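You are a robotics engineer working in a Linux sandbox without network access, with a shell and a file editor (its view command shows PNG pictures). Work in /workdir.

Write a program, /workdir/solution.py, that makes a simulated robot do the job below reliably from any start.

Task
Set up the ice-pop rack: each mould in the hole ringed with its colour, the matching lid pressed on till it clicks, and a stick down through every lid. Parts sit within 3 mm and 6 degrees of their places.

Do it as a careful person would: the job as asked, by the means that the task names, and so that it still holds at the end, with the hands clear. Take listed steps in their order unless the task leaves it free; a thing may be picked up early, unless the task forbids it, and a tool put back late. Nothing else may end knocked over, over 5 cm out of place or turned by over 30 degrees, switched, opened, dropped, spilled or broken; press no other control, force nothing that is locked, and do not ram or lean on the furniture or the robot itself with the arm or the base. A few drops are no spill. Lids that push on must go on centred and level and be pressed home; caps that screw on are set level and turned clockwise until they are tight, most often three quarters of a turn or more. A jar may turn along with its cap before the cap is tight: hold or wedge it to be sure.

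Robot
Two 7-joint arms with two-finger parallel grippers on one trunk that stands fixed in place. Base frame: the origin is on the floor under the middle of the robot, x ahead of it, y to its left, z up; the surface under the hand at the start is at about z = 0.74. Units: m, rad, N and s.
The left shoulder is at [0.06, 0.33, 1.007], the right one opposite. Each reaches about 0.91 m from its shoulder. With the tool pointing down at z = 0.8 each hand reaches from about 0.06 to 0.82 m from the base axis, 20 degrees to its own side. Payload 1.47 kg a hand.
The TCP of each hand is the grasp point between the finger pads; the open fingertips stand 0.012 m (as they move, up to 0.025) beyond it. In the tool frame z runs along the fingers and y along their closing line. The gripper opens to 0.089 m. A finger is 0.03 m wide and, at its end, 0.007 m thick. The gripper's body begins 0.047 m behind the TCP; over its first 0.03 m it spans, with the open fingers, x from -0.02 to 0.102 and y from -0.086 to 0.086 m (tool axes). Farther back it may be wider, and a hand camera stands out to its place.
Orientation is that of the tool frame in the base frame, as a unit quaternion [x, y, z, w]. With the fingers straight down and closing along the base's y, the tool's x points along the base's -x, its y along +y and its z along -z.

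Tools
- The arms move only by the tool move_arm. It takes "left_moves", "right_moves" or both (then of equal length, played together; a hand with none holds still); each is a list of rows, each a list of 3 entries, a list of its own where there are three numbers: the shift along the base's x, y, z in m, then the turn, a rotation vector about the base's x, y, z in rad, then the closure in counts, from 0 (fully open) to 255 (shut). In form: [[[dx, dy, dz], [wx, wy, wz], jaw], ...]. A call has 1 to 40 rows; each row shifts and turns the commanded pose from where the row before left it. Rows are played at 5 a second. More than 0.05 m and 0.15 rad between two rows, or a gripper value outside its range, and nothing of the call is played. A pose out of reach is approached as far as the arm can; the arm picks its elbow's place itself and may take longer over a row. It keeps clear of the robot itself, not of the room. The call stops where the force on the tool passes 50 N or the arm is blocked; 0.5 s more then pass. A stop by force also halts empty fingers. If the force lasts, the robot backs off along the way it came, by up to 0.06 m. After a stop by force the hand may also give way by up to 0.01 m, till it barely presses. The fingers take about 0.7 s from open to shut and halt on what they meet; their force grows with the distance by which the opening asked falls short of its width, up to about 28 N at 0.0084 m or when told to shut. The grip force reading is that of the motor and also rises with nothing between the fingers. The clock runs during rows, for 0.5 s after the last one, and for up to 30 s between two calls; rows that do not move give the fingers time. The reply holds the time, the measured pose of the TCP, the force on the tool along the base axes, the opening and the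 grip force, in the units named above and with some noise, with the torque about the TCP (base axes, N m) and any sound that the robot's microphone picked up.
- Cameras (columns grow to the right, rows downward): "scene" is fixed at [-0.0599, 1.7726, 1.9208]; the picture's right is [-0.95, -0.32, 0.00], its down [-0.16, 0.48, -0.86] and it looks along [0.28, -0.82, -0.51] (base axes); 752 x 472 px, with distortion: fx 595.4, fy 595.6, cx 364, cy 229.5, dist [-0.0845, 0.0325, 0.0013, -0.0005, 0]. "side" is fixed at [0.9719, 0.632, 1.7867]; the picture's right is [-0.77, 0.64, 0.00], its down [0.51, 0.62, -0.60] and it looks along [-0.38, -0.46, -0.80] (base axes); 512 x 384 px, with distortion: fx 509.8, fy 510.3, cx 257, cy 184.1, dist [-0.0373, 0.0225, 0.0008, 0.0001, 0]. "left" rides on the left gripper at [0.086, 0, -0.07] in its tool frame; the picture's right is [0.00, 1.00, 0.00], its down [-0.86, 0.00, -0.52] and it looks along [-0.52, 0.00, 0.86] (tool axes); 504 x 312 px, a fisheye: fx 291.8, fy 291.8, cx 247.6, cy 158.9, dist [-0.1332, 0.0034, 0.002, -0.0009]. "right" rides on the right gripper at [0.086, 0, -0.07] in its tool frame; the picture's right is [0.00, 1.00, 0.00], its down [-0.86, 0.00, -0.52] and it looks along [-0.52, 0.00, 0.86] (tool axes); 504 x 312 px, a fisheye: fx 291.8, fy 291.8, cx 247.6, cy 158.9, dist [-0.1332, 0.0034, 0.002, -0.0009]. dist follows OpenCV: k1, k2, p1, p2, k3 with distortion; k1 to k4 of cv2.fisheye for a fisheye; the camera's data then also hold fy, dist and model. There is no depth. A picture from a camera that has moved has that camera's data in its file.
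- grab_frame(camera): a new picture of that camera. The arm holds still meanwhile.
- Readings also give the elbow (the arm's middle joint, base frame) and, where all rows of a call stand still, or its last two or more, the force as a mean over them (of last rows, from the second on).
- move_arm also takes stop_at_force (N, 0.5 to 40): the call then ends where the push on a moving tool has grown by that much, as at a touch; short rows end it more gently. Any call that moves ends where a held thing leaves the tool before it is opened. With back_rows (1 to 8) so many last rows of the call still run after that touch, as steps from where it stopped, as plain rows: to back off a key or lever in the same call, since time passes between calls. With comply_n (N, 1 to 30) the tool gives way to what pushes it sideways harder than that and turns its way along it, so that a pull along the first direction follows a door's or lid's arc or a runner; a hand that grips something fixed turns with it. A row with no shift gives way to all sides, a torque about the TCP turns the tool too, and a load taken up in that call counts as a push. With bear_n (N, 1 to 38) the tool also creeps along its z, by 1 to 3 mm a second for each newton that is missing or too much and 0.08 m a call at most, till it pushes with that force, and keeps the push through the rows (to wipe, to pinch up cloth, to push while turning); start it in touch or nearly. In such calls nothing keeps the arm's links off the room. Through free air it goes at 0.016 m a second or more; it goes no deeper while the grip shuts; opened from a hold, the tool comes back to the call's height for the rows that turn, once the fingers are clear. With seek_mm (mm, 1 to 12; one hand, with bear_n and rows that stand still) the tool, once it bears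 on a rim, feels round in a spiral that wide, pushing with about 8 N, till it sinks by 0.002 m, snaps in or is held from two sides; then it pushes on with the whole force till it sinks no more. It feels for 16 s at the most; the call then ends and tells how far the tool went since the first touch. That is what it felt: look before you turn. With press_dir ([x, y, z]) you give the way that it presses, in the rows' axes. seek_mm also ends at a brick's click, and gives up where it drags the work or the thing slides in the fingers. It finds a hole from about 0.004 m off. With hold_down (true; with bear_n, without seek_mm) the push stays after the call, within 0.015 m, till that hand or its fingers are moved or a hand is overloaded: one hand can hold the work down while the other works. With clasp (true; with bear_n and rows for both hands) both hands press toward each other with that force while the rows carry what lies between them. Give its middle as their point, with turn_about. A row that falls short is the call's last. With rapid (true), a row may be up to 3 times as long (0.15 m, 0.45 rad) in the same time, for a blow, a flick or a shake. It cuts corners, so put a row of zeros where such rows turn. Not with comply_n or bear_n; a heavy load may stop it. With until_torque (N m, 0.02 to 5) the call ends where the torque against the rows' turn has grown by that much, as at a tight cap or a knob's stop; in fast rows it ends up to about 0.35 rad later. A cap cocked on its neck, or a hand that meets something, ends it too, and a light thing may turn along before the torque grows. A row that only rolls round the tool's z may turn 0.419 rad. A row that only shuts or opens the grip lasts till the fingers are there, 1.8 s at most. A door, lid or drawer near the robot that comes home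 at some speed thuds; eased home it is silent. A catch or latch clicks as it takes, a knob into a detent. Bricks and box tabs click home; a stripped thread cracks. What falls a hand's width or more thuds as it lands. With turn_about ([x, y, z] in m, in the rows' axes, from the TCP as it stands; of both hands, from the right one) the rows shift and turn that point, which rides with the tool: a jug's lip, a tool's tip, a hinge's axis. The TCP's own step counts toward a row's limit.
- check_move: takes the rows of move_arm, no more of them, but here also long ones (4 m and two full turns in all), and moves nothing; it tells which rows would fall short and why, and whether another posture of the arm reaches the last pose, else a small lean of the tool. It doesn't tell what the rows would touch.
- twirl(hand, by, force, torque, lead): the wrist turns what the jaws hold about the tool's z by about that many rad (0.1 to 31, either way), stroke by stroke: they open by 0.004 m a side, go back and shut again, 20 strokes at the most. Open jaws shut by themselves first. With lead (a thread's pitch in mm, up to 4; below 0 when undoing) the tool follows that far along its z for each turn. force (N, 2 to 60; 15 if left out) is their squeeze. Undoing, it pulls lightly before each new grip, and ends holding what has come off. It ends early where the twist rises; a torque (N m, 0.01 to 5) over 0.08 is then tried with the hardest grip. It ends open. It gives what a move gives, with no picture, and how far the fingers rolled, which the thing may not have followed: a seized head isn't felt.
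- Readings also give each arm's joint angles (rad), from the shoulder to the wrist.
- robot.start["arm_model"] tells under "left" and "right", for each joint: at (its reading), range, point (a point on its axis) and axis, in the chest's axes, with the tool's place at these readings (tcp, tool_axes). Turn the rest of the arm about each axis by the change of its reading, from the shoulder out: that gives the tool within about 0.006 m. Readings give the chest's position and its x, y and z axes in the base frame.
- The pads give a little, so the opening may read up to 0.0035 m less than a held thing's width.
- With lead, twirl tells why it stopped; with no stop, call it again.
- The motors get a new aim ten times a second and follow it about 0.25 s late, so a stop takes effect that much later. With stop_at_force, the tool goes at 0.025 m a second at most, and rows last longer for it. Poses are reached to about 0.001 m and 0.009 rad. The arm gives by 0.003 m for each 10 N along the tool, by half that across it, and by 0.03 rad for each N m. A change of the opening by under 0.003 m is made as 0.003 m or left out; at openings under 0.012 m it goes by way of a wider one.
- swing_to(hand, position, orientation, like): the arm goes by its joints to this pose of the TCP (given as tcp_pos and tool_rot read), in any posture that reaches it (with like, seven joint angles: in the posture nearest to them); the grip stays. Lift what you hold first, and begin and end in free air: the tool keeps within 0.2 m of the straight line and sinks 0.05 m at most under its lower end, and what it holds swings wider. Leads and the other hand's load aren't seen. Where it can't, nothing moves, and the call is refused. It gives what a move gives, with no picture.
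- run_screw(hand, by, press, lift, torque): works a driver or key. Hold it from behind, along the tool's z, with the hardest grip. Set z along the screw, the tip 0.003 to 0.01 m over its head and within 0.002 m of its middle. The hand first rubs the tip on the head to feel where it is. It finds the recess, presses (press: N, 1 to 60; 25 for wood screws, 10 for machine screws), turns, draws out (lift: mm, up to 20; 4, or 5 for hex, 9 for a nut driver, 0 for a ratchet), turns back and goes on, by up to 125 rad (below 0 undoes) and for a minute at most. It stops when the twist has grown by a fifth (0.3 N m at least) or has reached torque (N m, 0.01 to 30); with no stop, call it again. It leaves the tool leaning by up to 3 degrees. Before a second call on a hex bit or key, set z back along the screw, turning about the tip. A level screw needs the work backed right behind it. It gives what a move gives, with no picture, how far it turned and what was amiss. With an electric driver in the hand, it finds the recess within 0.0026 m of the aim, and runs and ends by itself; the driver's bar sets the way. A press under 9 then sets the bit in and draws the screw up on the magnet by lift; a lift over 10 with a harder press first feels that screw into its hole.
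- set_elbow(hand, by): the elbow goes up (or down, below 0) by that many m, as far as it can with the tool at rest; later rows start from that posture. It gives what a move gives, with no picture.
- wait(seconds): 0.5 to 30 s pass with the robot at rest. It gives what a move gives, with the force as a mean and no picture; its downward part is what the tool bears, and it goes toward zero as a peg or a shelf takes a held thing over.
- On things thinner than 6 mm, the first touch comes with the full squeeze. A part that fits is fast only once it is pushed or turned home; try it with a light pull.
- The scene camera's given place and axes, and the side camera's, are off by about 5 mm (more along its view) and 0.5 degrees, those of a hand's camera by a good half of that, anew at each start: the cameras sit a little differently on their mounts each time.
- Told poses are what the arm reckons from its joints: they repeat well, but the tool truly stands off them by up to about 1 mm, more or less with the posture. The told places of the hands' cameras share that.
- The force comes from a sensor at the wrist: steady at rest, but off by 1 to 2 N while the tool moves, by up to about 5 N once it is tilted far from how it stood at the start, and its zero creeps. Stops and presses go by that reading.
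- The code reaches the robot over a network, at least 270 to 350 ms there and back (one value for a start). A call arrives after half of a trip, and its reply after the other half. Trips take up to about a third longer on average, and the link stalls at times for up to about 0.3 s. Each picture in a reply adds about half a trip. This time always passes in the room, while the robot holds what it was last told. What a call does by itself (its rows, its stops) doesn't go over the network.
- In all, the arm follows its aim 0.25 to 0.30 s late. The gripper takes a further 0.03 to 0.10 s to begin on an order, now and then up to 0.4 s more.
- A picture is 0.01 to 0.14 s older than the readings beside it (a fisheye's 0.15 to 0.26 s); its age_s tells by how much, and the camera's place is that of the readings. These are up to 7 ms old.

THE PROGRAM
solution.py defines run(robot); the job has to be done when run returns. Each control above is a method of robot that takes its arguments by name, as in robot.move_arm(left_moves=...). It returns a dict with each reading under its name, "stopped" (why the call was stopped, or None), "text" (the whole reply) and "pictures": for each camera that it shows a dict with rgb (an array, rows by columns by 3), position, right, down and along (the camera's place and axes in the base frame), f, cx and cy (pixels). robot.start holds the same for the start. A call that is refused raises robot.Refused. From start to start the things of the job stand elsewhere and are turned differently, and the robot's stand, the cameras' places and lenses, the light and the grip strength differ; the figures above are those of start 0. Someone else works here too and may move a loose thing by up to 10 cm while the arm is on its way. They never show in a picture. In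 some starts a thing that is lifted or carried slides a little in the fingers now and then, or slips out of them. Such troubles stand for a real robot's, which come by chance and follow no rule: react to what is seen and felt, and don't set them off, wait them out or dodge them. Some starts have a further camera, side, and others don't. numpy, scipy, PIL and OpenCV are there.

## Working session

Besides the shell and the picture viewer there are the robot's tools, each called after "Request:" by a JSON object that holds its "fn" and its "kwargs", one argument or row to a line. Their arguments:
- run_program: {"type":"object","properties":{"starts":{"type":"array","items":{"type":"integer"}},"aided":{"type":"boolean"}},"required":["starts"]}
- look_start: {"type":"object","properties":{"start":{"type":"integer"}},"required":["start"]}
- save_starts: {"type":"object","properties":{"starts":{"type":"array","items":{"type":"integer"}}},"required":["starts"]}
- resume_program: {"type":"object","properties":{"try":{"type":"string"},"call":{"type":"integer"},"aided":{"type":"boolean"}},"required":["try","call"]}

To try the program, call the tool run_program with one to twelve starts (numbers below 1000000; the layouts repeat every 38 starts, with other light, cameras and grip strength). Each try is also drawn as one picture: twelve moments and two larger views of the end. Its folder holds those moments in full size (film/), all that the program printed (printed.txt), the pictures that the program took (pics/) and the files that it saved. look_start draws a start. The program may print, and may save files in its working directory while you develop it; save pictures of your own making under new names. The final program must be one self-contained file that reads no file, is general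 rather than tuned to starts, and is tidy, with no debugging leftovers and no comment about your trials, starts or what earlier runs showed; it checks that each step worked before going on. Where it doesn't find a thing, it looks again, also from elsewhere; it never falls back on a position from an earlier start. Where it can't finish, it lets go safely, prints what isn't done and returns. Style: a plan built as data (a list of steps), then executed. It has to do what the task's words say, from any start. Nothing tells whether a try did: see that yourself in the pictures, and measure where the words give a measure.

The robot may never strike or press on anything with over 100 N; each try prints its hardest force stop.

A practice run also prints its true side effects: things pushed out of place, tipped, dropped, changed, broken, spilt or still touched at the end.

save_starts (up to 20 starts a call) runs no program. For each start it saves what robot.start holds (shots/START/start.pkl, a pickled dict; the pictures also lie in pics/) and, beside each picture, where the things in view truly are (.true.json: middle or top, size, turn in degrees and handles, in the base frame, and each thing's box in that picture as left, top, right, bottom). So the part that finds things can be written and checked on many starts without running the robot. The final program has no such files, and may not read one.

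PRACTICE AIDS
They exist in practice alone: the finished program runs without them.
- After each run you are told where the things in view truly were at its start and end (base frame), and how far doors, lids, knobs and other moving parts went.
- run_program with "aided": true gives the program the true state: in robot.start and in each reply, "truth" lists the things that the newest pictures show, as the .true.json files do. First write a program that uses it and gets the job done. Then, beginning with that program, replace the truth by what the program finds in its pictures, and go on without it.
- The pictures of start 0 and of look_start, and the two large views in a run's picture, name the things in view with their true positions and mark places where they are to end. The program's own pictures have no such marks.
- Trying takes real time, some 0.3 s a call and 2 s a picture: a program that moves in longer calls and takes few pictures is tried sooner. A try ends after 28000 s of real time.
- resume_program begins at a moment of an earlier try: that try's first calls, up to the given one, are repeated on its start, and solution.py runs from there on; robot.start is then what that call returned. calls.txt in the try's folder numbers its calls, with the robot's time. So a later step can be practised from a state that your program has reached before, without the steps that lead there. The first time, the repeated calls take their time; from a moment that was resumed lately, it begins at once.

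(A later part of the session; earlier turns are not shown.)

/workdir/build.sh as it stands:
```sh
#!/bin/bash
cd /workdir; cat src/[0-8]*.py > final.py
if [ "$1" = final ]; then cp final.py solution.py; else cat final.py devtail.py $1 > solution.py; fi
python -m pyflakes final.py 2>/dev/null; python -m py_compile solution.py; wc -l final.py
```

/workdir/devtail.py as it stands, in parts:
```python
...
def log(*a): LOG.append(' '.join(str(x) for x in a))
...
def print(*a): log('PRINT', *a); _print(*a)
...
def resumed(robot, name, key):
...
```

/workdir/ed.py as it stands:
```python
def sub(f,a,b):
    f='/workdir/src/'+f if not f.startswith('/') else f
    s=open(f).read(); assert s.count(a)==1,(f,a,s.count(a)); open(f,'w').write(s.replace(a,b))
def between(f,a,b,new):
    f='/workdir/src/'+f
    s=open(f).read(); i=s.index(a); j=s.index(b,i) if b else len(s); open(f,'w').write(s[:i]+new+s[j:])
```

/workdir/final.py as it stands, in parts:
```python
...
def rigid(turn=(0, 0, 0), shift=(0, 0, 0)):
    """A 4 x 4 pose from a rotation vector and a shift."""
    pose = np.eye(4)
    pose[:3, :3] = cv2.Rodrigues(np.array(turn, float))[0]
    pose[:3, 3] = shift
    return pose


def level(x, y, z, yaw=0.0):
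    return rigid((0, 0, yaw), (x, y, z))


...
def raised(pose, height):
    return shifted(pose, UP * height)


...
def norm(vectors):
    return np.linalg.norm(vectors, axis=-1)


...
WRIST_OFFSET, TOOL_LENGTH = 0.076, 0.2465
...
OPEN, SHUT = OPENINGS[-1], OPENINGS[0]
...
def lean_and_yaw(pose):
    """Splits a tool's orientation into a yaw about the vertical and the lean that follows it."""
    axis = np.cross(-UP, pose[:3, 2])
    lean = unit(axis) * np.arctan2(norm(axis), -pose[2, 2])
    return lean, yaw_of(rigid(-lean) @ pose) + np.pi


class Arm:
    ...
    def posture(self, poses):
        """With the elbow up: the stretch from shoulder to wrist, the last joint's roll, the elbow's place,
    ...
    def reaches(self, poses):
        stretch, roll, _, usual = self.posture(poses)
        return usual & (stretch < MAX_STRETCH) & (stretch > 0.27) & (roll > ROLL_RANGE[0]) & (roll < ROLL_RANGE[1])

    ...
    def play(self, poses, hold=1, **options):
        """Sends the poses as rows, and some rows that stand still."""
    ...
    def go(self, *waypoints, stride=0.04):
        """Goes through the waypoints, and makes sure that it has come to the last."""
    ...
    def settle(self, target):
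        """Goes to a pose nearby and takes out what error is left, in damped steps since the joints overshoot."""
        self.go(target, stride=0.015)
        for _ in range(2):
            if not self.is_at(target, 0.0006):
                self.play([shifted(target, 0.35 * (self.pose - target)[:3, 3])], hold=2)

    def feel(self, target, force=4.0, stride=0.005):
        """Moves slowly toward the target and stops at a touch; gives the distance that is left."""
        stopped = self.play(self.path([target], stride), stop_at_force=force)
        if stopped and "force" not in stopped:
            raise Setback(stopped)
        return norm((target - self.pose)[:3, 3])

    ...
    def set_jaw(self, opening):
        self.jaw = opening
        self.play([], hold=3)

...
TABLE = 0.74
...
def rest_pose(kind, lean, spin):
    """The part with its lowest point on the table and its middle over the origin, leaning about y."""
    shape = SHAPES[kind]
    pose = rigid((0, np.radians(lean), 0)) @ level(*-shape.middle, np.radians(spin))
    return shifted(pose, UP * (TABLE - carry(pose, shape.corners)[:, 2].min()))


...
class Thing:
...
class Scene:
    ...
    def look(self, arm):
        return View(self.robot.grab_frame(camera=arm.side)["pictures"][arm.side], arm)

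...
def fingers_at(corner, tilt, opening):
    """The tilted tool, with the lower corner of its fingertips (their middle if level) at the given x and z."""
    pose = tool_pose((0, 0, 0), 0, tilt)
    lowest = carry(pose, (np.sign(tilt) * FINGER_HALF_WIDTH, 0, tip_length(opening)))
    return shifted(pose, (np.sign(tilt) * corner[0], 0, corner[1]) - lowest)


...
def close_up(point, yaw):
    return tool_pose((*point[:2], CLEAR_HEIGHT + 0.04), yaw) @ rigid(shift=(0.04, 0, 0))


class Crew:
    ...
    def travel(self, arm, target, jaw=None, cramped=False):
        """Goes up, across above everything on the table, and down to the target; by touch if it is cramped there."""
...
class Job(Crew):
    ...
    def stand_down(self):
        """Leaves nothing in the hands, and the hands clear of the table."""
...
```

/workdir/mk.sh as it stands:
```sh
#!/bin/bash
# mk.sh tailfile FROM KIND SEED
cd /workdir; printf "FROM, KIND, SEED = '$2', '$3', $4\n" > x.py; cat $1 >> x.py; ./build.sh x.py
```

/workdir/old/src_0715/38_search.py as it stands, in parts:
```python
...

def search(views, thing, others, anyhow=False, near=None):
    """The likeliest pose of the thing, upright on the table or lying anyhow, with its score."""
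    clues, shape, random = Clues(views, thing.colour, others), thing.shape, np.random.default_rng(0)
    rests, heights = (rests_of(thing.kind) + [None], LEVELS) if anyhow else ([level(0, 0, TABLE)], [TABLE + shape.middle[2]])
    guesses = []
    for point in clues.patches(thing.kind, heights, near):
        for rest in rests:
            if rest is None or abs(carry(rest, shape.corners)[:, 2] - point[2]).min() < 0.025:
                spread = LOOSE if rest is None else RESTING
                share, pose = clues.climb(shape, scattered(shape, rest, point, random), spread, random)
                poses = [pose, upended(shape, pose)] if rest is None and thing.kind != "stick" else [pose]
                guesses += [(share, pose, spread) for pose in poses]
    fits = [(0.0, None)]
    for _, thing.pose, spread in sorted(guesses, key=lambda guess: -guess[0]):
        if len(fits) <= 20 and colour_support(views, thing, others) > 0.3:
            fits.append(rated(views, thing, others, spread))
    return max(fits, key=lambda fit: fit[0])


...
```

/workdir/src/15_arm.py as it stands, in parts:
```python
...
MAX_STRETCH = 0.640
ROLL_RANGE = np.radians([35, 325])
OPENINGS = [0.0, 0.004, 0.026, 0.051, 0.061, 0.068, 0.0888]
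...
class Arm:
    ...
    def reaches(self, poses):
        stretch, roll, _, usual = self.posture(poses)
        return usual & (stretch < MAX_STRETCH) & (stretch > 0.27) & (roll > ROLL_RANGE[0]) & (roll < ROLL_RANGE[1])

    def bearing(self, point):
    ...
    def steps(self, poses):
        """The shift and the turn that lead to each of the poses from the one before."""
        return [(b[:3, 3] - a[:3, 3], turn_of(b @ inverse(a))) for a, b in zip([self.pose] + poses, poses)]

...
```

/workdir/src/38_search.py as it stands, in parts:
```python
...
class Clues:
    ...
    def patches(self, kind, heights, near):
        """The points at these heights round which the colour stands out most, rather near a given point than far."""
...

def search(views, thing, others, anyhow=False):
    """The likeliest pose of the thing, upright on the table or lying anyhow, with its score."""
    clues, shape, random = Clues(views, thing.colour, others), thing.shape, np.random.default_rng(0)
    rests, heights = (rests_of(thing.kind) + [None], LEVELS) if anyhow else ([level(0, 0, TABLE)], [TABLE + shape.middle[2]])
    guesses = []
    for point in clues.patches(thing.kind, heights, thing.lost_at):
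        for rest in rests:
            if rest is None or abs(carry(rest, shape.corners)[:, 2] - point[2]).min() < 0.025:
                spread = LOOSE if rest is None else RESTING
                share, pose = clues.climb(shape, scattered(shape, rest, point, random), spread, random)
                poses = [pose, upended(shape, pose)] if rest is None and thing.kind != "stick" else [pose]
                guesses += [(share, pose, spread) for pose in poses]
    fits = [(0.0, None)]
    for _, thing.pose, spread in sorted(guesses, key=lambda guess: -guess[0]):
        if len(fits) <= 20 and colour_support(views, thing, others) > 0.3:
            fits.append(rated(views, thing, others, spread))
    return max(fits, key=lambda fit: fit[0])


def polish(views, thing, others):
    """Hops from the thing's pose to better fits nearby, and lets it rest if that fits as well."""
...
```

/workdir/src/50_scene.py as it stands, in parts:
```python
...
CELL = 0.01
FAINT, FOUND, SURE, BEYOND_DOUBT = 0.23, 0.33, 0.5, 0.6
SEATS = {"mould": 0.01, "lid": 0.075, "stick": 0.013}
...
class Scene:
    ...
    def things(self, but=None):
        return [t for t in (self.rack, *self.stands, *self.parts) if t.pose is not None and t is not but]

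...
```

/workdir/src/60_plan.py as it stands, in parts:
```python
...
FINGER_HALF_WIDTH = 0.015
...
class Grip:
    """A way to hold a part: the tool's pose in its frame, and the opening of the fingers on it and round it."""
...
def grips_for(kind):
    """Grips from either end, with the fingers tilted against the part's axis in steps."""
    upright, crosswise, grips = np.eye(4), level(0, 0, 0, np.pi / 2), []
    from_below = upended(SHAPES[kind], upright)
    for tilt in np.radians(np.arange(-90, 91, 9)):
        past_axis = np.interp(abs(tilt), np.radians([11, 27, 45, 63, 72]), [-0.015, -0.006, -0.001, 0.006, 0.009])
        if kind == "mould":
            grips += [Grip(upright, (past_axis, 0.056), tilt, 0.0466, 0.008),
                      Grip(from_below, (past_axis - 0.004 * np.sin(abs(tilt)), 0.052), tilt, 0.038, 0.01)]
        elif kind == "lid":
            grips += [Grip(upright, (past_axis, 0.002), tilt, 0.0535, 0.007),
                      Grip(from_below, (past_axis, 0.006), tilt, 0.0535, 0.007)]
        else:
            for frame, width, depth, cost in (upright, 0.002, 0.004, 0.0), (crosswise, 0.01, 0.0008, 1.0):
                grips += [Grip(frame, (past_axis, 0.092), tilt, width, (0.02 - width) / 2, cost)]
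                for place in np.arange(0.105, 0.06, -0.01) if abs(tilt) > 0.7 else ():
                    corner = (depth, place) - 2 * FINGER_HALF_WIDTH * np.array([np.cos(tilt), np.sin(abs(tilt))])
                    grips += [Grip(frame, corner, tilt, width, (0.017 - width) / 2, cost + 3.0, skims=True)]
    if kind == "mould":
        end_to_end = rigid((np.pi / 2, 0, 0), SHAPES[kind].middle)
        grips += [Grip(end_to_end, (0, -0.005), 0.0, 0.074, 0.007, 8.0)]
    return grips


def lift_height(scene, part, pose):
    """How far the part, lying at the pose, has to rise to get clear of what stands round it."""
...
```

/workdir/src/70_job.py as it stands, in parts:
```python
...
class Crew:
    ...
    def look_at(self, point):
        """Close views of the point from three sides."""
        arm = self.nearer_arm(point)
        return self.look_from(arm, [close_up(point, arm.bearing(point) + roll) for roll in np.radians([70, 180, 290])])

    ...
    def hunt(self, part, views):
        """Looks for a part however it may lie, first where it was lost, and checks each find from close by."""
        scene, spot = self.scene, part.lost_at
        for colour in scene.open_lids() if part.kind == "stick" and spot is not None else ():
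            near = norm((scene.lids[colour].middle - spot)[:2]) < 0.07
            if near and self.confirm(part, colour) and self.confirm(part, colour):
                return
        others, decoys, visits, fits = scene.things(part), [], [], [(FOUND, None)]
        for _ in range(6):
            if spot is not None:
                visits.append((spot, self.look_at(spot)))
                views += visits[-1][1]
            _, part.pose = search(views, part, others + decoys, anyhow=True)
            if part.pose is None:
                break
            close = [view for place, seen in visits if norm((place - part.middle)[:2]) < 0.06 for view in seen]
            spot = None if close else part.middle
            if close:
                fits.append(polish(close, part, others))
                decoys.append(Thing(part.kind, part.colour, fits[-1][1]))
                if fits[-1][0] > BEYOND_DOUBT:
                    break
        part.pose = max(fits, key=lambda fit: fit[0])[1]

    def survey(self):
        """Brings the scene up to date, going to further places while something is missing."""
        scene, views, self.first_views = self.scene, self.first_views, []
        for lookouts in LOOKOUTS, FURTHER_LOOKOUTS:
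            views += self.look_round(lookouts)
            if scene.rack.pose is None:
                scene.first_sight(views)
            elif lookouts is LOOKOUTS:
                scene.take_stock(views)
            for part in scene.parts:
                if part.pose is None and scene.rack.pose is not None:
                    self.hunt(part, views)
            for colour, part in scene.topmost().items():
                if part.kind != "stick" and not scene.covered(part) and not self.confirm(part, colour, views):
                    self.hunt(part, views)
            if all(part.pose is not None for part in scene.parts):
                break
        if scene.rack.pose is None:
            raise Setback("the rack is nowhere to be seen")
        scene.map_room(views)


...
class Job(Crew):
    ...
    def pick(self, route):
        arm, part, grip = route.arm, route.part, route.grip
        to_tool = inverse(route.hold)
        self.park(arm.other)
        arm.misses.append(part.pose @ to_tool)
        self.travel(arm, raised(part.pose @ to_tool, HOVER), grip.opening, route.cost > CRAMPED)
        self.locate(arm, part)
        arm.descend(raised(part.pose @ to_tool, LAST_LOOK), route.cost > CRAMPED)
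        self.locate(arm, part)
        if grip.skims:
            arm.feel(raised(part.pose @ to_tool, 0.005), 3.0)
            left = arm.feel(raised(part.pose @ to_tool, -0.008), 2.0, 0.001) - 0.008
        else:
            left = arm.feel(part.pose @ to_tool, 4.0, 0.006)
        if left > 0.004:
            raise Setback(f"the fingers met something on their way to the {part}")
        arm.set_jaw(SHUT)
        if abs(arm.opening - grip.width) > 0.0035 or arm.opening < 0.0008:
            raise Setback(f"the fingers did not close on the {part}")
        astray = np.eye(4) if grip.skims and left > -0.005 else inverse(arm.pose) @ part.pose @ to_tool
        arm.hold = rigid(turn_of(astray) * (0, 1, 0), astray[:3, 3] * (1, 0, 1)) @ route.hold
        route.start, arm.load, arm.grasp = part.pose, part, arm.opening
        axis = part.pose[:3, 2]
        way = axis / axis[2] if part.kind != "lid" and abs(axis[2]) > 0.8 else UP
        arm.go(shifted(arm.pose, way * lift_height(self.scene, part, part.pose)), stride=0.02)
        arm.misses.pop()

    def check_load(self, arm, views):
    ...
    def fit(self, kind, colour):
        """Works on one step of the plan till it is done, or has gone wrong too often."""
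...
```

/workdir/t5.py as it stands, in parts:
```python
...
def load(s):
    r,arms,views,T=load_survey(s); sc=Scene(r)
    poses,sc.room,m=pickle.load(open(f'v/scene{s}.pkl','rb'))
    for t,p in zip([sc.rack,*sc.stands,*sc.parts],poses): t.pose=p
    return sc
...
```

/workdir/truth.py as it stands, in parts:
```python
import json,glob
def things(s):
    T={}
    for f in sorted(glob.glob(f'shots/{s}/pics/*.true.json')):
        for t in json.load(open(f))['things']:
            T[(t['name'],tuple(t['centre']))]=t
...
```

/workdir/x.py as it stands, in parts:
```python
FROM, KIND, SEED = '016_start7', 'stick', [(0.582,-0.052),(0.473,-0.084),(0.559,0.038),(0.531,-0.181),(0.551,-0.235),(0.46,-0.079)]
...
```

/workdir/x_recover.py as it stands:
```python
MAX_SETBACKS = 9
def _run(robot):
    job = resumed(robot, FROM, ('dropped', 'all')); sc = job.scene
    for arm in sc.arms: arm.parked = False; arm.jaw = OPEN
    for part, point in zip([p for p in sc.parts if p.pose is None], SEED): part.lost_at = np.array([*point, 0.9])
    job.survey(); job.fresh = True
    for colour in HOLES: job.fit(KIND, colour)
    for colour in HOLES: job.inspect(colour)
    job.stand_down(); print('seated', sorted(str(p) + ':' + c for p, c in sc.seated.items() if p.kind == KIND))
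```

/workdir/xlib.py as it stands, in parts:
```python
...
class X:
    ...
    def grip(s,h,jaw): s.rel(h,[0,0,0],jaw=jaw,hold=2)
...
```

```bash
cd /workdir; sed -n '1045,1400p' runs/026_start7/log.txt | grep -n -E "^(HUNT|!!|SETDOWN|SURVEY|Traceback|PICK|DRAG|PUT)|polish|REFUSED|STOP [^ts]|cpu" | cut -c1-170; echo; sed -n '211,222p;330,345p;522,535p;927,934p' runs/026_start7/log.txt | cut -c1-260; ls -la --time-style=full-iso runs/026_start7 | head; ls --time-style=full-iso -l runs/026_start7/pics | awk '{print $7,$9}' | sed -n '2p;100p;200p;300p;400p;500p'
```

```text
1:PICK wood stick [507.4  24.8 742.8] yaw 108.5 lean 90.1 by left lean +36>-54 w 0.01 skim cost 10.3 to yellow
14:PUT wood stick
40:PICK wood stick [ 525.  -185.4  809.5] yaw 8.8 lean 13.5 by right lean -5>+9 w 0.002 cost 0.3 to orange
50:PUT wood stick
71:PICK wood stick [350.9 261.7 748.2] yaw -160.0 lean 90.0 by left lean +36>-54 w 0.002 skim cost 8.9 to purple
84:PUT wood stick
135:cpu 3274.8126079910003

DRAG wood stick [ 608.7 -198.4  741.7] yaw -12.3 lean 90.1 by right shift [40.  0.  0.] cost 0.0 lean 0
  #141 t1649.6 move r n16  p[ 608.9 -197.6  924.6] F[-0.6, -0.6, -0.7] w0.0 q7 39 el1.26   ['head pan, tilt: [0.007, 0.949]']
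  #142 t1651.5 move r n5  p[ 608.4 -198.6  842.7] F[-1.1, -0.3, -0.5] w0.0 q7 42 el1.24   ['head pan, tilt: [0.007, 0.949]']
  #143 look right pic67
    refine wood stick 0.73 (e 0.79) [ 608.3 -198.5  742.3] yaw -12.3 lean 90.0 moved [-0.4 -0.1  0.6] | err [-0.7 -0.5  1.3] yaw -0.3 truetilt 90
  #144 t1655.9 move r n15 {'stop_at_force': 3.0} p[ 608.8 -198.8  774.1] F[-0.6, -0.2, -0.7] w0.0 q7 44 el1.21   ['head pan, tilt: [0.007, 0.949]']
  #145 t1657.8 move r n7 {'stop_at_force': 3.0} p[ 608.7 -198.5  766.4] F[-0.6, -0.7, -0.3] w0.0 q7 45 el1.21 STOP stopped in row 5 (right hand): the force on the tool changed by as much as was asked; the commanded pose now lies on the row's line, as far along
  #146 t1660.6 move r n10 {'bear_n': 5} p[ 648.4 -197.7  766. ] F[-2.8, -0.6, 5.3] w0.0 q7 43 el1.19   ['head pan, tilt: [0.007, 0.949]']
  #147 t1662.5 move r n5  p[ 648.  -198.2  838.7] F[-0.9, -0.1, -0.5] w0.0 q7 41 el1.21   ['head pan, tilt: [0.007, 0.949]']
  #148 t1663.9 move r n3  p[ 648.  -198.3  841.2] F[-0.6, -0.3, -0.2] w0.0 q7 41 el1.21   ['head pan, tilt: [0.007, 0.949]']
HUNT wood stick
  #149 t1665.8 move r n5  p[ 648.3 -197.7  925.3] F[-0.5, -0.1, -0.6] w0.0 q7 38 el1.24   ['head pan, tilt: [0.007, 0.949]']
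PICK wood stick [556.1  72.3 743.5] yaw 95.9 lean 90.3 by left lean +36>-54 w 0.01 skim cost 9.7 to orange
  #232 t1901.8 move r n14  p[ 379.6 -520.7 1050.2] F[-1.3, -0.3, -0.1] w88.8 q7 103 el1.27   ['head pan, tilt: [0.007, 0.949]']
  #233 t1903.2 set_ r n0 {'by': 0.03763619990941058} p[ 379.6 -520.5 1049.9] F[-1.4, -0.2, 0.0] w88.8 q7 96 el1.29   ['head pan, tilt: [0.007, 0.949]']
  #234 t1909.2 move l n23  p[505.9  65.9 925.4] F[-0.2, -3.1, 0.9] w16.7 q7 -95 el1.30   ['head pan, tilt: [0.007, 0.949]']
  #235 t1911.2 move l n5  p[505.7  67.5 847.2] F[-0.1, -3.1, 0.7] w16.7 q7 -78 el1.29   ['head pan, tilt: [0.007, 0.949]']
  #236 look left pic84
    refine wood stick 0.69 (e 0.75) [556.2  72.9 743.5] yaw 95.8 lean 90.3 moved [ 0.1  0.6 -0. ] | err [-0.8  0.9  2.5] yaw -0.2 truetilt 90
  #237 t1913.5 move l n4  p[505.7  67.8 801.9] F[0.1, -3.2, 0.7] w16.7 q7 -64 el1.27   ['head pan, tilt: [0.007, 0.949]']
  #238 look left pic85
    refine wood stick 0.66 (e 0.73) [556.9  73.  743.4] yaw 95.8 lean 90.4 moved [ 0.6  0.1 -0.1] | err [-0.1  1.   2.4] yaw -0.2 truetilt 90
  #239 t1916.0 move l n6 {'stop_at_force': 3.0} p[506.5  67.7 776.6] F[-0.1, -3.0, 1.0] w16.7 q7 -57 el1.26   ['head pan, tilt: [0.007, 0.949]']
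  #240 t1918.9 move l n14 {'stop_at_force': 2.0} p[507.2  67.7 769.4] F[-0.5, -3.0, 1.1] w16.7 q7 -55 el1.26 STOP stopped in row 10 (left hand): the force on the tool changed by as much as was asked; the commanded pose now lies on the row's line, as far along 
  #241 t1920.2 move l n3  p[508.1  67.6 771.8] F[-0.3, -3.1, 0.5] w0.0 q7 -55 el1.26 STOP stopped in row 2 (left hand): the force on the tool passed its limit at 50 N (the readings are from after the stop); the commanded pose is now the measured one  ['head pa
!! SETBACK the fingers did not close on the wood stick
PRINT green stick: the fingers did not close on the wood stick; looking again
  #242 t1922.0 move l n3  p[508.3  67.4 772.3] F[-0.1, -3.2, 0.6] w16.7 q7 -55 el1.26   ['head pan, tilt: [0.007, 0.949]', 'stops so far: 1, the hardest at 50 N']
PICK wood stick [549.7  -0.9 743.3] yaw -86.9 lean 90.2 by right lean -0>+0 w 0.01 skim cost 5.7 to table @90
  #362 t2414.4 move r n15  p[582.8   0.5 925.7] F[-0.9, -0.2, -0.5] w16.7 q7 19 el1.22   ['head pan, tilt: [0.007, 0.949]', 'stops so far: 1, the hardest at 50 N']
  #363 t2416.3 move r n5  p[582.4   1.4 842.6] F[-0.8, -0.3, -0.2] w16.7 q7 17 el1.20   ['head pan, tilt: [0.007, 0.949]', 'stops so far: 1, the hardest at 50 N']
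  #364 look right pic132
    refine wood stick 0.69 (e 0.83) [549.6  -0.9 743.3] yaw -86.8 lean 90.2 moved [-0.1 -0.1 -0. ] | err [-0.4  0.1  2.3] yaw 0.2 truetilt 90
  #365 t2418.5 move r n4  p[582.6  -0.3 797.6] F[-0.6, -0.4, -1.1] w16.7 q7 15 el1.19   ['head pan, tilt: [0.007, 0.949]', 'stops so far: 1, the hardest at 50 N']
  #366 look right pic133
    refine wood stick 0.67 (e 0.80) [550.   -1.4 743.4] yaw -86.9 lean 90.3 moved [ 0.4 -0.5  0.1] | err [-0.  -0.4  2.4] yaw 0.1 truetilt 90
  #367 t2421.3 move r n6 {'stop_at_force': 3.0} p[582.9   0.1 773. ] F[-0.6, -0.4, -0.7] w16.7 q7 15 el1.18   ['head pan, tilt: [0.007, 0.949]', 'stops so far: 1, the hardest at 50 N']
  #368 t2424.4 move r n15 {'stop_at_force': 2.0} p[583.1   1.  765. ] F[-1.5, -0.2, -0.3] w16.7 q7 15 el1.18 STOP stopped in row 11 (right hand): the force on the tool changed by as much as was asked; the commanded pose now lies on the row's line, as far along
  #369 t2426.2 move r n3  p[583.2   1.1 766.5] F[-0.4, 0.2, 1.9] w0.0 q7 15 el1.18   ['head pan, tilt: [0.007, 0.949]', 'stops so far: 1, the hardest at 50 N']
!! SETBACK the fingers did not close on the wood stick
PRINT yellow stick: the fingers did not close on the wood stick; looking again
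  #370 t2427.8 move r n3  p[582.6   1.  765.2] F[-0.9, -0.1, 0.0] w16.7 q7 15 el1.18   ['head pan, tilt: [0.007, 0.949]', 'stops so far: 1, the hardest at 50 N']
PICK wood stick [350. 260. 745.] yaw -160.4 lean 90.0 by right lean -45>+45 w 0.002 skim cost 9.1 to yellow
  #629 t3464.3 move l n14  p[ 380.1  519.9 1049.8] F[-0.9, -1.3, -0.1] w16.7 q7 11 el1.30   ['head pan, tilt: [0.007, 0.949]', 'stops so far: 1, the hardest at 50 N']
  #630 t3471.8 move r n25  p[300.  225.8 927.4] F[-0.7, -0.2, -0.6] w16.5 q7 104 el1.27   ['head pan, tilt: [0.007, 0.949]', 'stops so far: 1, the hardest at 50 N']
  #631 t3473.6 move r n3  p[300.6 228.  927.8] F[-0.9, -0.2, -0.4] w16.5 q7 103 el1.27   ['head pan, tilt: [0.007, 0.949]', 'stops so far: 1, the hardest at 50 N']
  #632 t3474.7 move r n3  p[300.6 228.  927.9] F[-1.0, -0.1, -0.3] w16.5 q7 103 el1.27   ['head pan, tilt: [0.007, 0.949]', 'stops so far: 1, the hardest at 50 N']
!! SETBACK the right arm does not get there
PRINT yellow stick: the right arm does not get there; looking again
  #633 t3476.5 move r n3  p[300.6 228.  927.8] F[-0.8, -0.2, -0.3] w26.5 q7 103 el1.27   ['head pan, tilt: [0.007, 0.949]', 'stops so far: 1, the hardest at 50 N']
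total 5752
drwxr-xr-x  4 agent agent    4096 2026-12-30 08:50:31.924937257 +0000 .
drwxr-xr-x 47 agent agent    4096 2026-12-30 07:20:09.800739083 +0000 ..
-rw-r--r--  1 agent agent   26514 1970-01-01 00:00:00.000000000 +0000 calls.txt
drwxr-xr-x  2 agent agent    4096 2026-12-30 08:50:31.844937254 +0000 film
-rw-r--r--  1 agent agent 1645693 1970-01-01 00:00:00.000000000 +0000 film.png
-rw-r--r--  1 agent agent  119620 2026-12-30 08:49:23.834858283 +0000 log.txt
drwxr-xr-x  2 agent agent   20480 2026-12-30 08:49:21.513279631 +0000 pics
-rw-r--r--  1 agent agent     555 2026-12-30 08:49:23.828934768 +0000 printed.txt
-rw-r--r--  1 agent agent 3543227 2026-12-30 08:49:23.892934771 +0000 rec.pkl
00:00:00.000000000 1002_left.json
00:00:00.000000000 1133_right.json
00:00:00.000000000 465_right.json
00:00:00.000000000 576_right.json
00:00:00.000000000 752_right.json
00:00:00.000000000 895_right.json
```

```bash
cd /workdir; cat > x_skim.py <<'EOF'
MAX_SETBACKS = 99
def _run(robot):
    job = resumed(robot, FROM, ('dropped', 'all')); sc = job.scene; arm = sc.arms[0]
    for a in sc.arms: a.parked = True; a.jaw = OPEN
    stick = sc.sticks[0]; here = np.array([0.557, 0.073, 0.741]); random = np.random.default_rng(0)
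    def true_pose():
        sc.look(arm)
        t = min((t for t in robot.truth if 'stick' in t['name']), key=lambda t: norm(here - t['centre']))
        here[:] = t['centre']
        return level(*here[:2], 0, np.radians(t['yaw'] + 90)) @ rest_pose('stick', 90, 90), t
    job.travel(arm, close_up(here, 2.0), 0.017)
    for mode, tilt in SEED:
        try:
            pose, t = true_pose()
            if here[2] > 0.743: log('RESULT on edge', t); 
            yaw = np.arctan2(pose[1, 2], pose[0, 2])
            tools = [level(*here[:2], TABLE, yaw + turn) @ fingers_at((0, 0), np.radians(tilt), 0.01) for turn in (0, np.pi)]
            tool = min(tools, key=lambda t: abs(arm.posture(t)[1] - np.pi) + 9 * (not arm.reaches(t)))
            arm.jaw = 0.017
            arm.go(raised(tool, 0.05)); arm.settle(raised(tool, 0.012))
            arm.feel(raised(tool, -0.008), 2.0, 0.001); z0 = arm.pose[2, 3] - tool[2, 3]
            if mode == 'plain': stopped = arm.set_jaw(SHUT)
            if mode == 'press':
                arm.play([], hold=4, bear_n=6, press_dir=[0, 0, -1]); arm.jaw = SHUT; arm.play([], hold=6, bear_n=6, press_dir=[0, 0, -1])
            if mode == 'deep':
                arm.jaw = 0.017; arm.play([raised(arm.pose, -0.002)], hold=2); arm.set_jaw(SHUT)
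            if mode == 'step':
                arm.set_jaw(0.0125); arm.set_jaw(0.007)
            if mode == 'deepstep':
                arm.play([raised(arm.pose, -0.002)], hold=2); arm.set_jaw(0.0125); arm.set_jaw(0.007)
            w, z1, f = arm.opening, arm.pose[2, 3] - tool[2, 3], robot.rec[-1][2]['left_force']
            arm.play([raised(arm.pose, 0.015), raised(arm.pose, 0.03), raised(arm.pose, 0.045)], hold=2); w2 = arm.opening
            log('RESULT', mode, tilt, 'touch %.1f after %.1f w %.1f lifted w %.1f' % (z0 * 1000, z1 * 1000, w * 1000, w2 * 1000), f, here, t['yaw'])
            if w2 > 0.005:
                goal = level(0.53, 0.15, TABLE + 0.003, lean_and_yaw(tool)[1]) @ fingers_at((0, 0), np.radians(tilt), 0.01)
                arm.go(raised(goal, 0.02)); arm.feel(goal, 2.5); here[:2] = 0.53, 0.15
            arm.set_jaw(0.017); arm.play([raised(arm.pose, 0.025), raised(arm.pose, 0.05)])
        except Setback: pass
    job.stand_down()
EOF
./mk.sh x_skim.py 016_start7 stick "[(m,t) for t in (36,0,18) for m in ('press','deep','step','deepstep','plain')]*2"
cat > t26.py <<'EOF'
from lib import *
rows=[]
for f in sorted(glob.glob('runs/*/rec.pkl')):
    st,rec=pickle.load(open(f,'rb'))
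    for n,kw,r in rec:
        if n!='move_arm' or isinstance(r,str): continue
        h='left' if 'left_moves' in kw else 'right'
        P=rigid(Rotation.from_quat(r[h+'_tool_rot']).as_rotvec(),r[h+'_tcp_pos']); fl=P[:3,3]-TOOL_LENGTH*P[:3,2]
        rows.append((norm(fl[:2]),f[5:15],h,fl.round(3),P[:3,3].round(3),np.round(r[h+'_elbow'],2),np.degrees(r[h+'_joint angles']).round()))
rows.sort(key=lambda r:r[0]); last=None
for r in rows[:60:3]: print('%.3f'%r[0],*r[1:])
for k,v in st['arm_model']['right'].items():
    if k=='range': print(np.degrees(v).round())
EOF
python t26.py 2>&1 | cut -c1-200
```

```text
1854 final.py
0.152 026_start7 left [0.12 0.1  1.28] [0.22 0.04 1.06] [0.12 0.52 1.23] [ 101.  -52.  -19.  146.  -41.   71. -113.]
0.169 013_start1 right [ 0.12 -0.12  1.27] [ 0.24 -0.09  1.06] [-0.   -0.52  1.23] [  72.  -52.   -1.  150.  -26.   67. -117.]
0.178 013_start2 left [ 0.18 -0.    1.27] [ 0.28 -0.06  1.05] [0.06 0.4  1.3 ] [  84.  -24.  -14.  133.  -31.   51. -124.]
0.179 013_start2 left [0.18 0.   1.27] [ 0.28 -0.06  1.05] [0.03 0.39 1.3 ] [  63.  -24.    3.  134.  -21.   47. -133.]
0.181 026_start7 left [ 0.16 -0.08  1.1 ] [ 0.35 -0.14  0.95] [0.08 0.26 1.3 ] [-79.  -4. 147. 128. -79.  40. 116.]
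0.181 026_start7 left [ 0.16 -0.08  1.01] [ 0.35 -0.14  0.87] [0.07 0.2  1.28] [-81. -17. 147. 128. -87.  33. 131.]
0.182 026_start7 left [ 0.16 -0.09  1.14] [ 0.35 -0.14  0.99] [0.08 0.28 1.3 ] [-80.   0. 149. 127. -73.  43. 107.]
0.218 026_start7 right [0.14 0.17 1.1 ] [0.3  0.23 0.93] [ 0.15 -0.21  1.27] [ 40.  21.  40. 112. -74.  50. 104.]
0.218 011_start1 left [ 0.18 -0.12  1.06] [ 0.4  -0.11  0.95] [0.09 0.22 1.28] [ 78.  13.  -8. 122. -79.  58. 127.]
0.219 011_start1 left [ 0.18 -0.12  0.98] [ 0.4  -0.11  0.87] [0.1  0.18 1.26] [ 78.  22.  -9. 121. -83.  56. 137.]
0.220 026_start7 right [0.14 0.17 1.11] [0.3  0.23 0.93] [ 0.15 -0.21  1.27] [ 40.  21.  40. 112. -74.  50. 103.]
0.224 013_start1 right [ 0.19 -0.12  1.27] [ 0.31 -0.12  1.06] [-0.06 -0.46  1.25] [  47.  -47.    6.  148.  -20.   62. -121.]
0.230 011_start1 left [ 0.23 -0.03  1.15] [ 0.4  -0.03  0.97] [0.06 0.31 1.3 ] [ 35.  -8.  22. 135. -59.  40. -81.]
0.230 011_start1 left [ 0.23 -0.03  1.17] [ 0.4  -0.03  1.  ] [0.05 0.32 1.3 ] [ 35. -10.  21. 134. -54.  41. -87.]
0.231 011_start1 left [ 0.23 -0.03  1.14] [ 0.4  -0.03  0.96] [0.06 0.31 1.3 ] [ 34.  -7.  22. 135. -61.  39. -79.]
0.238 011_start1 left [0.23 0.05 1.14] [0.41 0.05 0.97] [-0.01  0.33  1.3 ] [ 17. -22.  30. 149. -51.  27. -93.]
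0.238 011_start1 left [0.23 0.05 1.05] [0.41 0.05 0.88] [0.06 0.3  1.3 ] [  6.  -8.  40. 148. -82.  26. -61.]
0.240 011_start1 left [0.23 0.06 1.17] [0.41 0.05 1.  ] [-0.13  0.22  1.21] [ -17.  -50.   66.  149.   30.   24. -153.]
0.244 015_start6 left [ 0.2  -0.13  0.97] [ 0.37 -0.19  0.8 ] [0.16 0.17 1.23] [ 57.  30.  10. 114. -91.  34. 124.]
0.245 015_start6 left [ 0.2  -0.13  0.95] [ 0.37 -0.19  0.78] [0.16 0.15 1.22] [ 57.  34.   9. 112. -94.  34. 127.]
[[-175.  175.]
 [-116.  118.]
 [-175.  175.]
 [  -3.  181.]
 [-175.  175.]
 [ -95.  178.]
 [-175.  175.]]
```

Request:
{"fn": "resume_program", "kwargs": {
  "try": "016_start7",
  "call": 387,
  "aided": true
}}

```text
start 7: the program ran to its end; ended at 1534 s after 346 calls; force stops 0; side effects: none; picture: runs/027_start7/film.png
truly, at the start (base frame, m): ice-pop rack middle [0.463, -0.128, 0.77], turned -14.0 degrees; red ice-pop mould middle [0.595, -0.296, 0.777], turned -99.0 degrees; lolly stick middle [0.722, 0.173, 0.807], turned -90.0 degrees; yellow ice-pop mould middle [0.472, 0.083, 0.777], turned -179.0 degrees; lolly stick middle [0.722, 0.139, 0.807], turned -90.0 degrees; green ice-pop mould middle [0.678, -0.241, 0.777], turned -104.0 degrees; lolly stick middle [0.722, 0.105, 0.807], turned -90.0 degrees; purple ice-pop mould middle [0.686, 0.007, 0.777], turned 60.0 degrees; lolly stick middle [0.722, -0.363, 0.807], turned -90.0 degrees; white ice-pop mould middle [0.512, -0.361, 0.777], turned -156.0 degrees; lolly stick middle [0.722, -0.397, 0.807], turned -90.0 degrees; orange ice-pop mould middle [0.774, 0.076, 0.777], turned -107.0 degrees; lolly stick middle [0.722, -0.431, 0.807], turned -90.0 degrees; red slotted lid middle [0.63, 0.122, 0.749], turned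 23.0 degrees; yellow slotted lid middle [0.811, -0.434, 0.749], turned -58.0 degrees; green slotted lid middle [0.744, -0.103, 0.749], turned -161.0 degrees
truly, at the end (base frame, m): ice-pop rack middle [0.463, -0.128, 0.77], turned -14.0 degrees; red ice-pop mould middle [0.397, -0.064, 0.787], turned -53.0 degrees; lolly stick middle [0.554, -0.021, 0.741], turned -68.0 degrees; yellow ice-pop mould middle [0.473, -0.083, 0.787], turned 170.0 degrees; lolly stick middle [0.531, 0.15, 0.741], turned -86.0 degrees; green ice-pop mould middle [0.552, -0.103, 0.787], turned -84.0 degrees; lolly stick middle [0.509, 0.025, 0.741], turned 109.0 degrees; purple ice-pop mould middle [0.377, -0.142, 0.787], turned 65.0 degrees; lolly stick middle [0.609, -0.198, 0.741], turned -12.0 degrees; white ice-pop mould middle [0.455, -0.161, 0.787], turned -125.0 degrees; lolly stick middle [0.525, -0.185, 0.808], turned -2.0 degrees; orange ice-pop mould middle [0.532, -0.18, 0.787], turned -142.0 degrees; lolly stick middle [0.46, -0.117, 0.801], turned -111.0 degrees; red slotted lid middle [0.397, -0.064, 0.825], turned -13.0 degrees; yellow slotted lid middle [0.473, -0.083, 0.825], turned -11.0 degrees; green slotted lid middle [0.552, -0.103, 0.825], turned 166.0 degrees
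```

```bash
cd /workdir; grep -E "RESULT|!!|limit|Trace" runs/027_start7/log.txt | cut -c1-150
```

```text
RESULT press 36 touch 0.5 after 0.3 w 10.0 lifted w 10.0 [-1.2, 0.1, 6.4] [0.6 0.1 0.7] -84.0
RESULT deep 36 touch 0.1 after 0.1 w 10.0 lifted w 10.0 [-1.2, 1.6, 3.8] [0.5 0.1 0.7] -84.0
RESULT step 36 touch 0.2 after 0.2 w 10.0 lifted w 10.0 [-0.8, 1.0, -0.1] [0.5 0.1 0.7] -84.0
RESULT deepstep 36 touch 0.3 after 0.1 w 10.0 lifted w 10.0 [-0.7, 1.2, -0.2] [0.5 0.1 0.7] -84.0
RESULT plain 36 touch 0.3 after 0.3 w 10.0 lifted w 10.0 [-0.8, 0.7, -0.2] [0.5 0.1 0.7] -84.0
RESULT press 0 touch 0.3 after 1.3 w 0.0 lifted w 0.0 [-1.6, 0.1, 6.3] [0.5 0.1 0.7] -84.0
RESULT deep 0 touch 0.0 after 1.2 w 0.0 lifted w 0.0 [-0.9, -0.2, 6.2] [0.5 0.1 0.7] -84.0
RESULT step 0 touch 0.1 after 1.6 w 5.9 lifted w 5.9 [-1.4, -0.1, 3.0] [0.5 0.1 0.7] -84.0
RESULT deepstep 0 touch 0.4 after 1.5 w 5.9 lifted w 5.9 [-0.9, -0.2, 6.5] [0.5 0.1 0.7] -84.0
RESULT plain 0 touch 0.2 after 1.4 w 0.0 lifted w 0.0 [-1.0, -0.7, 2.9] [0.5 0.1 0.7] -84.0
RESULT press 18 touch 0.2 after -0.0 w 10.0 lifted w 10.0 [-1.8, 0.8, 6.3] [0.5 0.1 0.7] -84.0
RESULT deep 18 touch 0.5 after 0.2 w 10.0 lifted w 10.0 [-1.5, 0.6, 4.0] [0.5 0.1 0.7] -84.0
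RESULT step 18 touch 0.4 after 0.4 w 10.0 lifted w 10.0 [-0.5, 0.0, 0.3] [0.5 0.1 0.7] -85.0
RESULT deepstep 18 touch 0.2 after 0.1 w 10.0 lifted w 10.0 [-0.5, 0.8, 3.7] [0.5 0.1 0.7] -85.0
RESULT plain 18 touch 0.3 after 0.3 w 10.0 lifted w 10.0 [-0.4, 0.0, 0.2] [0.5 0.1 0.7] -85.0
RESULT press 36 touch 0.2 after -0.0 w 10.0 lifted w 10.0 [-3.0, 2.0, 6.9] [0.5 0.1 0.7] -85.0
RESULT deep 36 touch 0.3 after 0.1 w 10.0 lifted w 10.0 [-1.8, 1.3, 4.1] [0.5 0.1 0.7] -85.0
RESULT step 36 touch 0.1 after 0.1 w 10.0 lifted w 10.0 [-0.5, 0.9, -0.2] [0.5 0.1 0.7] -85.0
RESULT deepstep 36 touch 0.4 after 0.1 w 10.0 lifted w 10.0 [-0.3, 0.8, 4.2] [0.5 0.1 0.7] -86.0
RESULT plain 36 touch 0.3 after 0.3 w 10.0 lifted w 10.0 [-0.6, 0.8, 0.1] [0.5 0.2 0.7] -86.0
RESULT press 0 touch 0.4 after 1.5 w 0.0 lifted w 0.0 [-1.2, 0.0, 5.8] [0.5 0.1 0.7] -86.0
RESULT deep 0 touch 0.3 after 1.3 w 0.0 lifted w 0.0 [0.0, 0.2, 4.9] [0.5 0.1 0.7] -86.0
RESULT step 0 touch 0.3 after 1.8 w 5.9 lifted w 5.9 [-1.2, -0.6, 2.5] [0.5 0.1 0.7] -86.0
RESULT deepstep 0 touch 0.3 after 1.7 w 6.5 lifted w 6.5 [-1.3, 0.0, 6.2] [0.5 0.1 0.7] -86.0
RESULT plain 0 touch 0.4 after 1.2 w 0.0 lifted w 0.0 [-0.3, -1.0, 2.6] [0.5 0.1 0.7] -86.0
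RESULT press 18 touch 0.2 after -0.0 w 10.0 lifted w 10.0 [-2.1, 1.0, 6.1] [0.5 0.1 0.7] -86.0
RESULT deep 18 touch 0.3 after -0.2 w 10.0 lifted w 10.0 [-1.5, 0.8, 4.3] [0.5 0.1 0.7] -86.0
RESULT step 18 touch 0.5 after 0.6 w 10.0 lifted w 10.0 [-0.5, 0.3, -0.1] [0.5 0.1 0.7] -86.0
RESULT deepstep 18 touch 0.3 after -0.0 w 10.0 lifted w 10.0 [-0.5, 1.0, 3.8] [0.5 0.1 0.7] -87.0
RESULT plain 18 touch 0.4 after 0.4 w 10.0 lifted w 10.0 [-0.4, 0.4, -0.1] [0.5 0.1 0.7] -86.0
```

```bash
cd /workdir; cat > e.py <<'EOF'
from ed import *
between('70_job.py','        others, decoys, visits, fits','    def survey(','''        others, decoys, fits = scene.things(part), [], [(PLAUSIBLE, None)]
        for _ in range(4):
            if spot is None:
                _, part.pose = search(views, part, others + decoys, anyhow=True, near=part.lost_at)
                if part.pose is None:
                    break
                spot = part.middle
                decoys.append(Thing(part.kind, part.colour, part.pose))
            close = self.look_at(spot)
            _, part.pose = search(close, part, others, anyhow=True, near=spot)
            if part.pose is not None and norm((part.middle - spot)[:2]) < 0.12:
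                fits.append(polish(close, part, others))
                decoys.append(Thing(part.kind, part.colour, fits[-1][1]))
                if fits[-1][0] > BEYOND_DOUBT:
                    break
            views, spot = views + close, None
        part.pose = max(fits, key=lambda fit: fit[0])[1]

''')
sub('38_search.py','def search(views, thing, others, anyhow=False):','def search(views, thing, others, anyhow=False, near=None):')
sub('38_search.py','clues.patches(thing.kind, heights, thing.lost_at)','clues.patches(thing.kind, heights, near)')
sub('50_scene.py','FAINT, FOUND, SURE, BEYOND_DOUBT = 0.23, 0.33, 0.5, 0.6','FAINT, PLAUSIBLE, FOUND, SURE, BEYOND_DOUBT = 0.23, 0.27, 0.33, 0.5, 0.6')
sub('15_arm.py','''        return usual & (stretch < MAX_STRETCH) & (stretch > 0.27) & (roll > ROLL_RANGE[0]) & (roll < ROLL_RANGE[1])
''','''        flange = poses[..., :3, 3] - TOOL_LENGTH * poses[..., :3, 2]
        off_trunk = (flange[..., 0] > 0.16) | (flange[..., 1] * self.sign > 0.1)
        return usual & off_trunk & (stretch > 0.27) & (stretch < MAX_STRETCH) & (abs(roll - np.pi) < MAX_ROLL)
''')
sub('15_arm.py','ROLL_RANGE = np.radians([35, 325])','MAX_ROLL = np.radians(145)')
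between('60_plan.py','''                for place in np.arange(0.105''','''    if kind == "mould":
        end_to''','''                for place in np.arange(0.105, 0.06, -0.01) if 0.7 < abs(tilt) < 1.5 else ():
                    corner = (depth, place) - 2 * FINGER_HALF_WIDTH * np.array([np.cos(tilt), np.sin(abs(tilt))])
                    grips += [Grip(frame, corner, tilt, width, (0.017 - width) / 2, cost + 3.0, skims=True)]
''')
sub('60_plan.py','''    """Grips from either end, with the fingers tilted against the part's axis in steps."""''',
'''    """Grips from either end, with the fingers tilted against the part's axis in steps.

    A lying stick is skimmed off its support with the corners of the fingertips, since their flat ends ride over it.
    """''')
sub('70_job.py','''        arm.set_jaw(SHUT)
        if abs''','''        arm.set_jaw(max(grip.width - 0.003, SHUT) if grip.skims else SHUT)
        if abs''')
sub('70_job.py','''        if abs(arm.opening - grip.width) > 0.0035 or arm.opening < 0.0008:''','''        if abs(arm.opening - grip.width) > 0.0035 or arm.opening < arm.jaw + 0.0008:''')
sub('70_job.py','''lift_height(self.scene, part, part.pose)), stride=0.02)
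''','''lift_height(self.scene, part, part.pose)), stride=0.02)
        arm.jaw = SHUT
''')
EOF
python e.py; grep -n ROLL_RANGE src/*; ./mk.sh x_recover.py 018_start7 lid "[(0.549,-0.106),(0.396,-0.065),(0.579,-0.317),(0.4535,-0.161),(0.4145,0.003)]"; python - <<'EOF'
import pickle
S=pickle.load(open('/workdir/runs/018_start7/states.pkl','rb'))[('dropped','all')]
print([i for i,p in enumerate(S['poses']) if p is None], S['seated'])
EOF
```

```text
1861 final.py
[3, 5, 6, 7, 8] [(9, 'green'), (10, 'yellow'), (11, 'red'), (12, 'orange'), (13, 'white'), (14, 'purple')]
```

Request:
{"fn": "resume_program", "kwargs": {
  "try": "018_start7",
  "call": 254,
  "aided": true
}}

```text
start 7: the program ran to its end; ended at 2668 s after 589 calls; force stops 0; side effects: none; picture: runs/028_start7/film.png
truly, at the start (base frame, m): ice-pop rack middle [0.463, -0.128, 0.77], turned -14.0 degrees; red ice-pop mould middle [0.595, -0.296, 0.777], turned -99.0 degrees; lolly stick middle [0.722, 0.173, 0.807], turned -90.0 degrees; yellow ice-pop mould middle [0.472, 0.083, 0.777], turned -179.0 degrees; lolly stick middle [0.722, 0.139, 0.807], turned -90.0 degrees; green ice-pop mould middle [0.678, -0.241, 0.777], turned -104.0 degrees; lolly stick middle [0.722, 0.105, 0.807], turned -90.0 degrees; purple ice-pop mould middle [0.686, 0.007, 0.777], turned 60.0 degrees; lolly stick middle [0.722, -0.363, 0.807], turned -90.0 degrees; white ice-pop mould middle [0.512, -0.361, 0.777], turned -156.0 degrees; lolly stick middle [0.722, -0.397, 0.807], turned -90.0 degrees; orange ice-pop mould middle [0.774, 0.076, 0.777], turned -107.0 degrees; lolly stick middle [0.722, -0.431, 0.807], turned -90.0 degrees; red slotted lid middle [0.63, 0.122, 0.749],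 turned 23.0 degrees; yellow slotted lid middle [0.811, -0.434, 0.749], turned -58.0 degrees; green slotted lid middle [0.744, -0.103, 0.749], turned -161.0 degrees
truly, at the end (base frame, m): ice-pop rack middle [0.463, -0.128, 0.77], turned -14.0 degrees; red ice-pop mould middle [0.396, -0.064, 0.787], turned -59.0 degrees; lolly stick middle [0.722, 0.173, 0.807], turned -90.0 degrees; yellow ice-pop mould middle [0.474, -0.084, 0.787], turned 166.0 degrees; lolly stick middle [0.722, 0.139, 0.807], turned -90.0 degrees; green ice-pop mould middle [0.552, -0.103, 0.787], turned -84.0 degrees; lolly stick middle [0.722, 0.105, 0.807], turned -90.0 degrees; purple ice-pop mould middle [0.377, -0.142, 0.787], turned 73.0 degrees; lolly stick middle [0.722, -0.363, 0.807], turned -90.0 degrees; white ice-pop mould middle [0.455, -0.162, 0.787], turned -133.0 degrees; lolly stick middle [0.722, -0.397, 0.807], turned -90.0 degrees; orange ice-pop mould middle [0.533, -0.18, 0.787], turned -141.0 degrees; lolly stick middle [0.721, -0.431, 0.807], turned -90.0 degrees; red slotted lid middle [0.396, -0.064, 0.825], turned -16.0 degrees; yellow slotted lid middle [0.474, -0.084, 0.825], turned -11.0 degrees; green slotted lid middle [0.552, -0.103, 0.825], turned 165.0 degrees
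orange lid: the white lid is not where it was; looking again
white lid: the fingers did not close on the white lid; looking again
white lid: the fingers did not close on the white lid; looking again
white lid: the fingers did not close on the white lid; looking again
white lid: the fingers met something on their way to the white lid; looking again
white lid: the white lid lies otherwise than it seemed; looking again
purple lid: the purple lid is not where it was; looking again
seated ['green lid:green', 'orange lid:orange', 'purple lid:purple', 'red lid:red', 'yellow lid:yellow']
```

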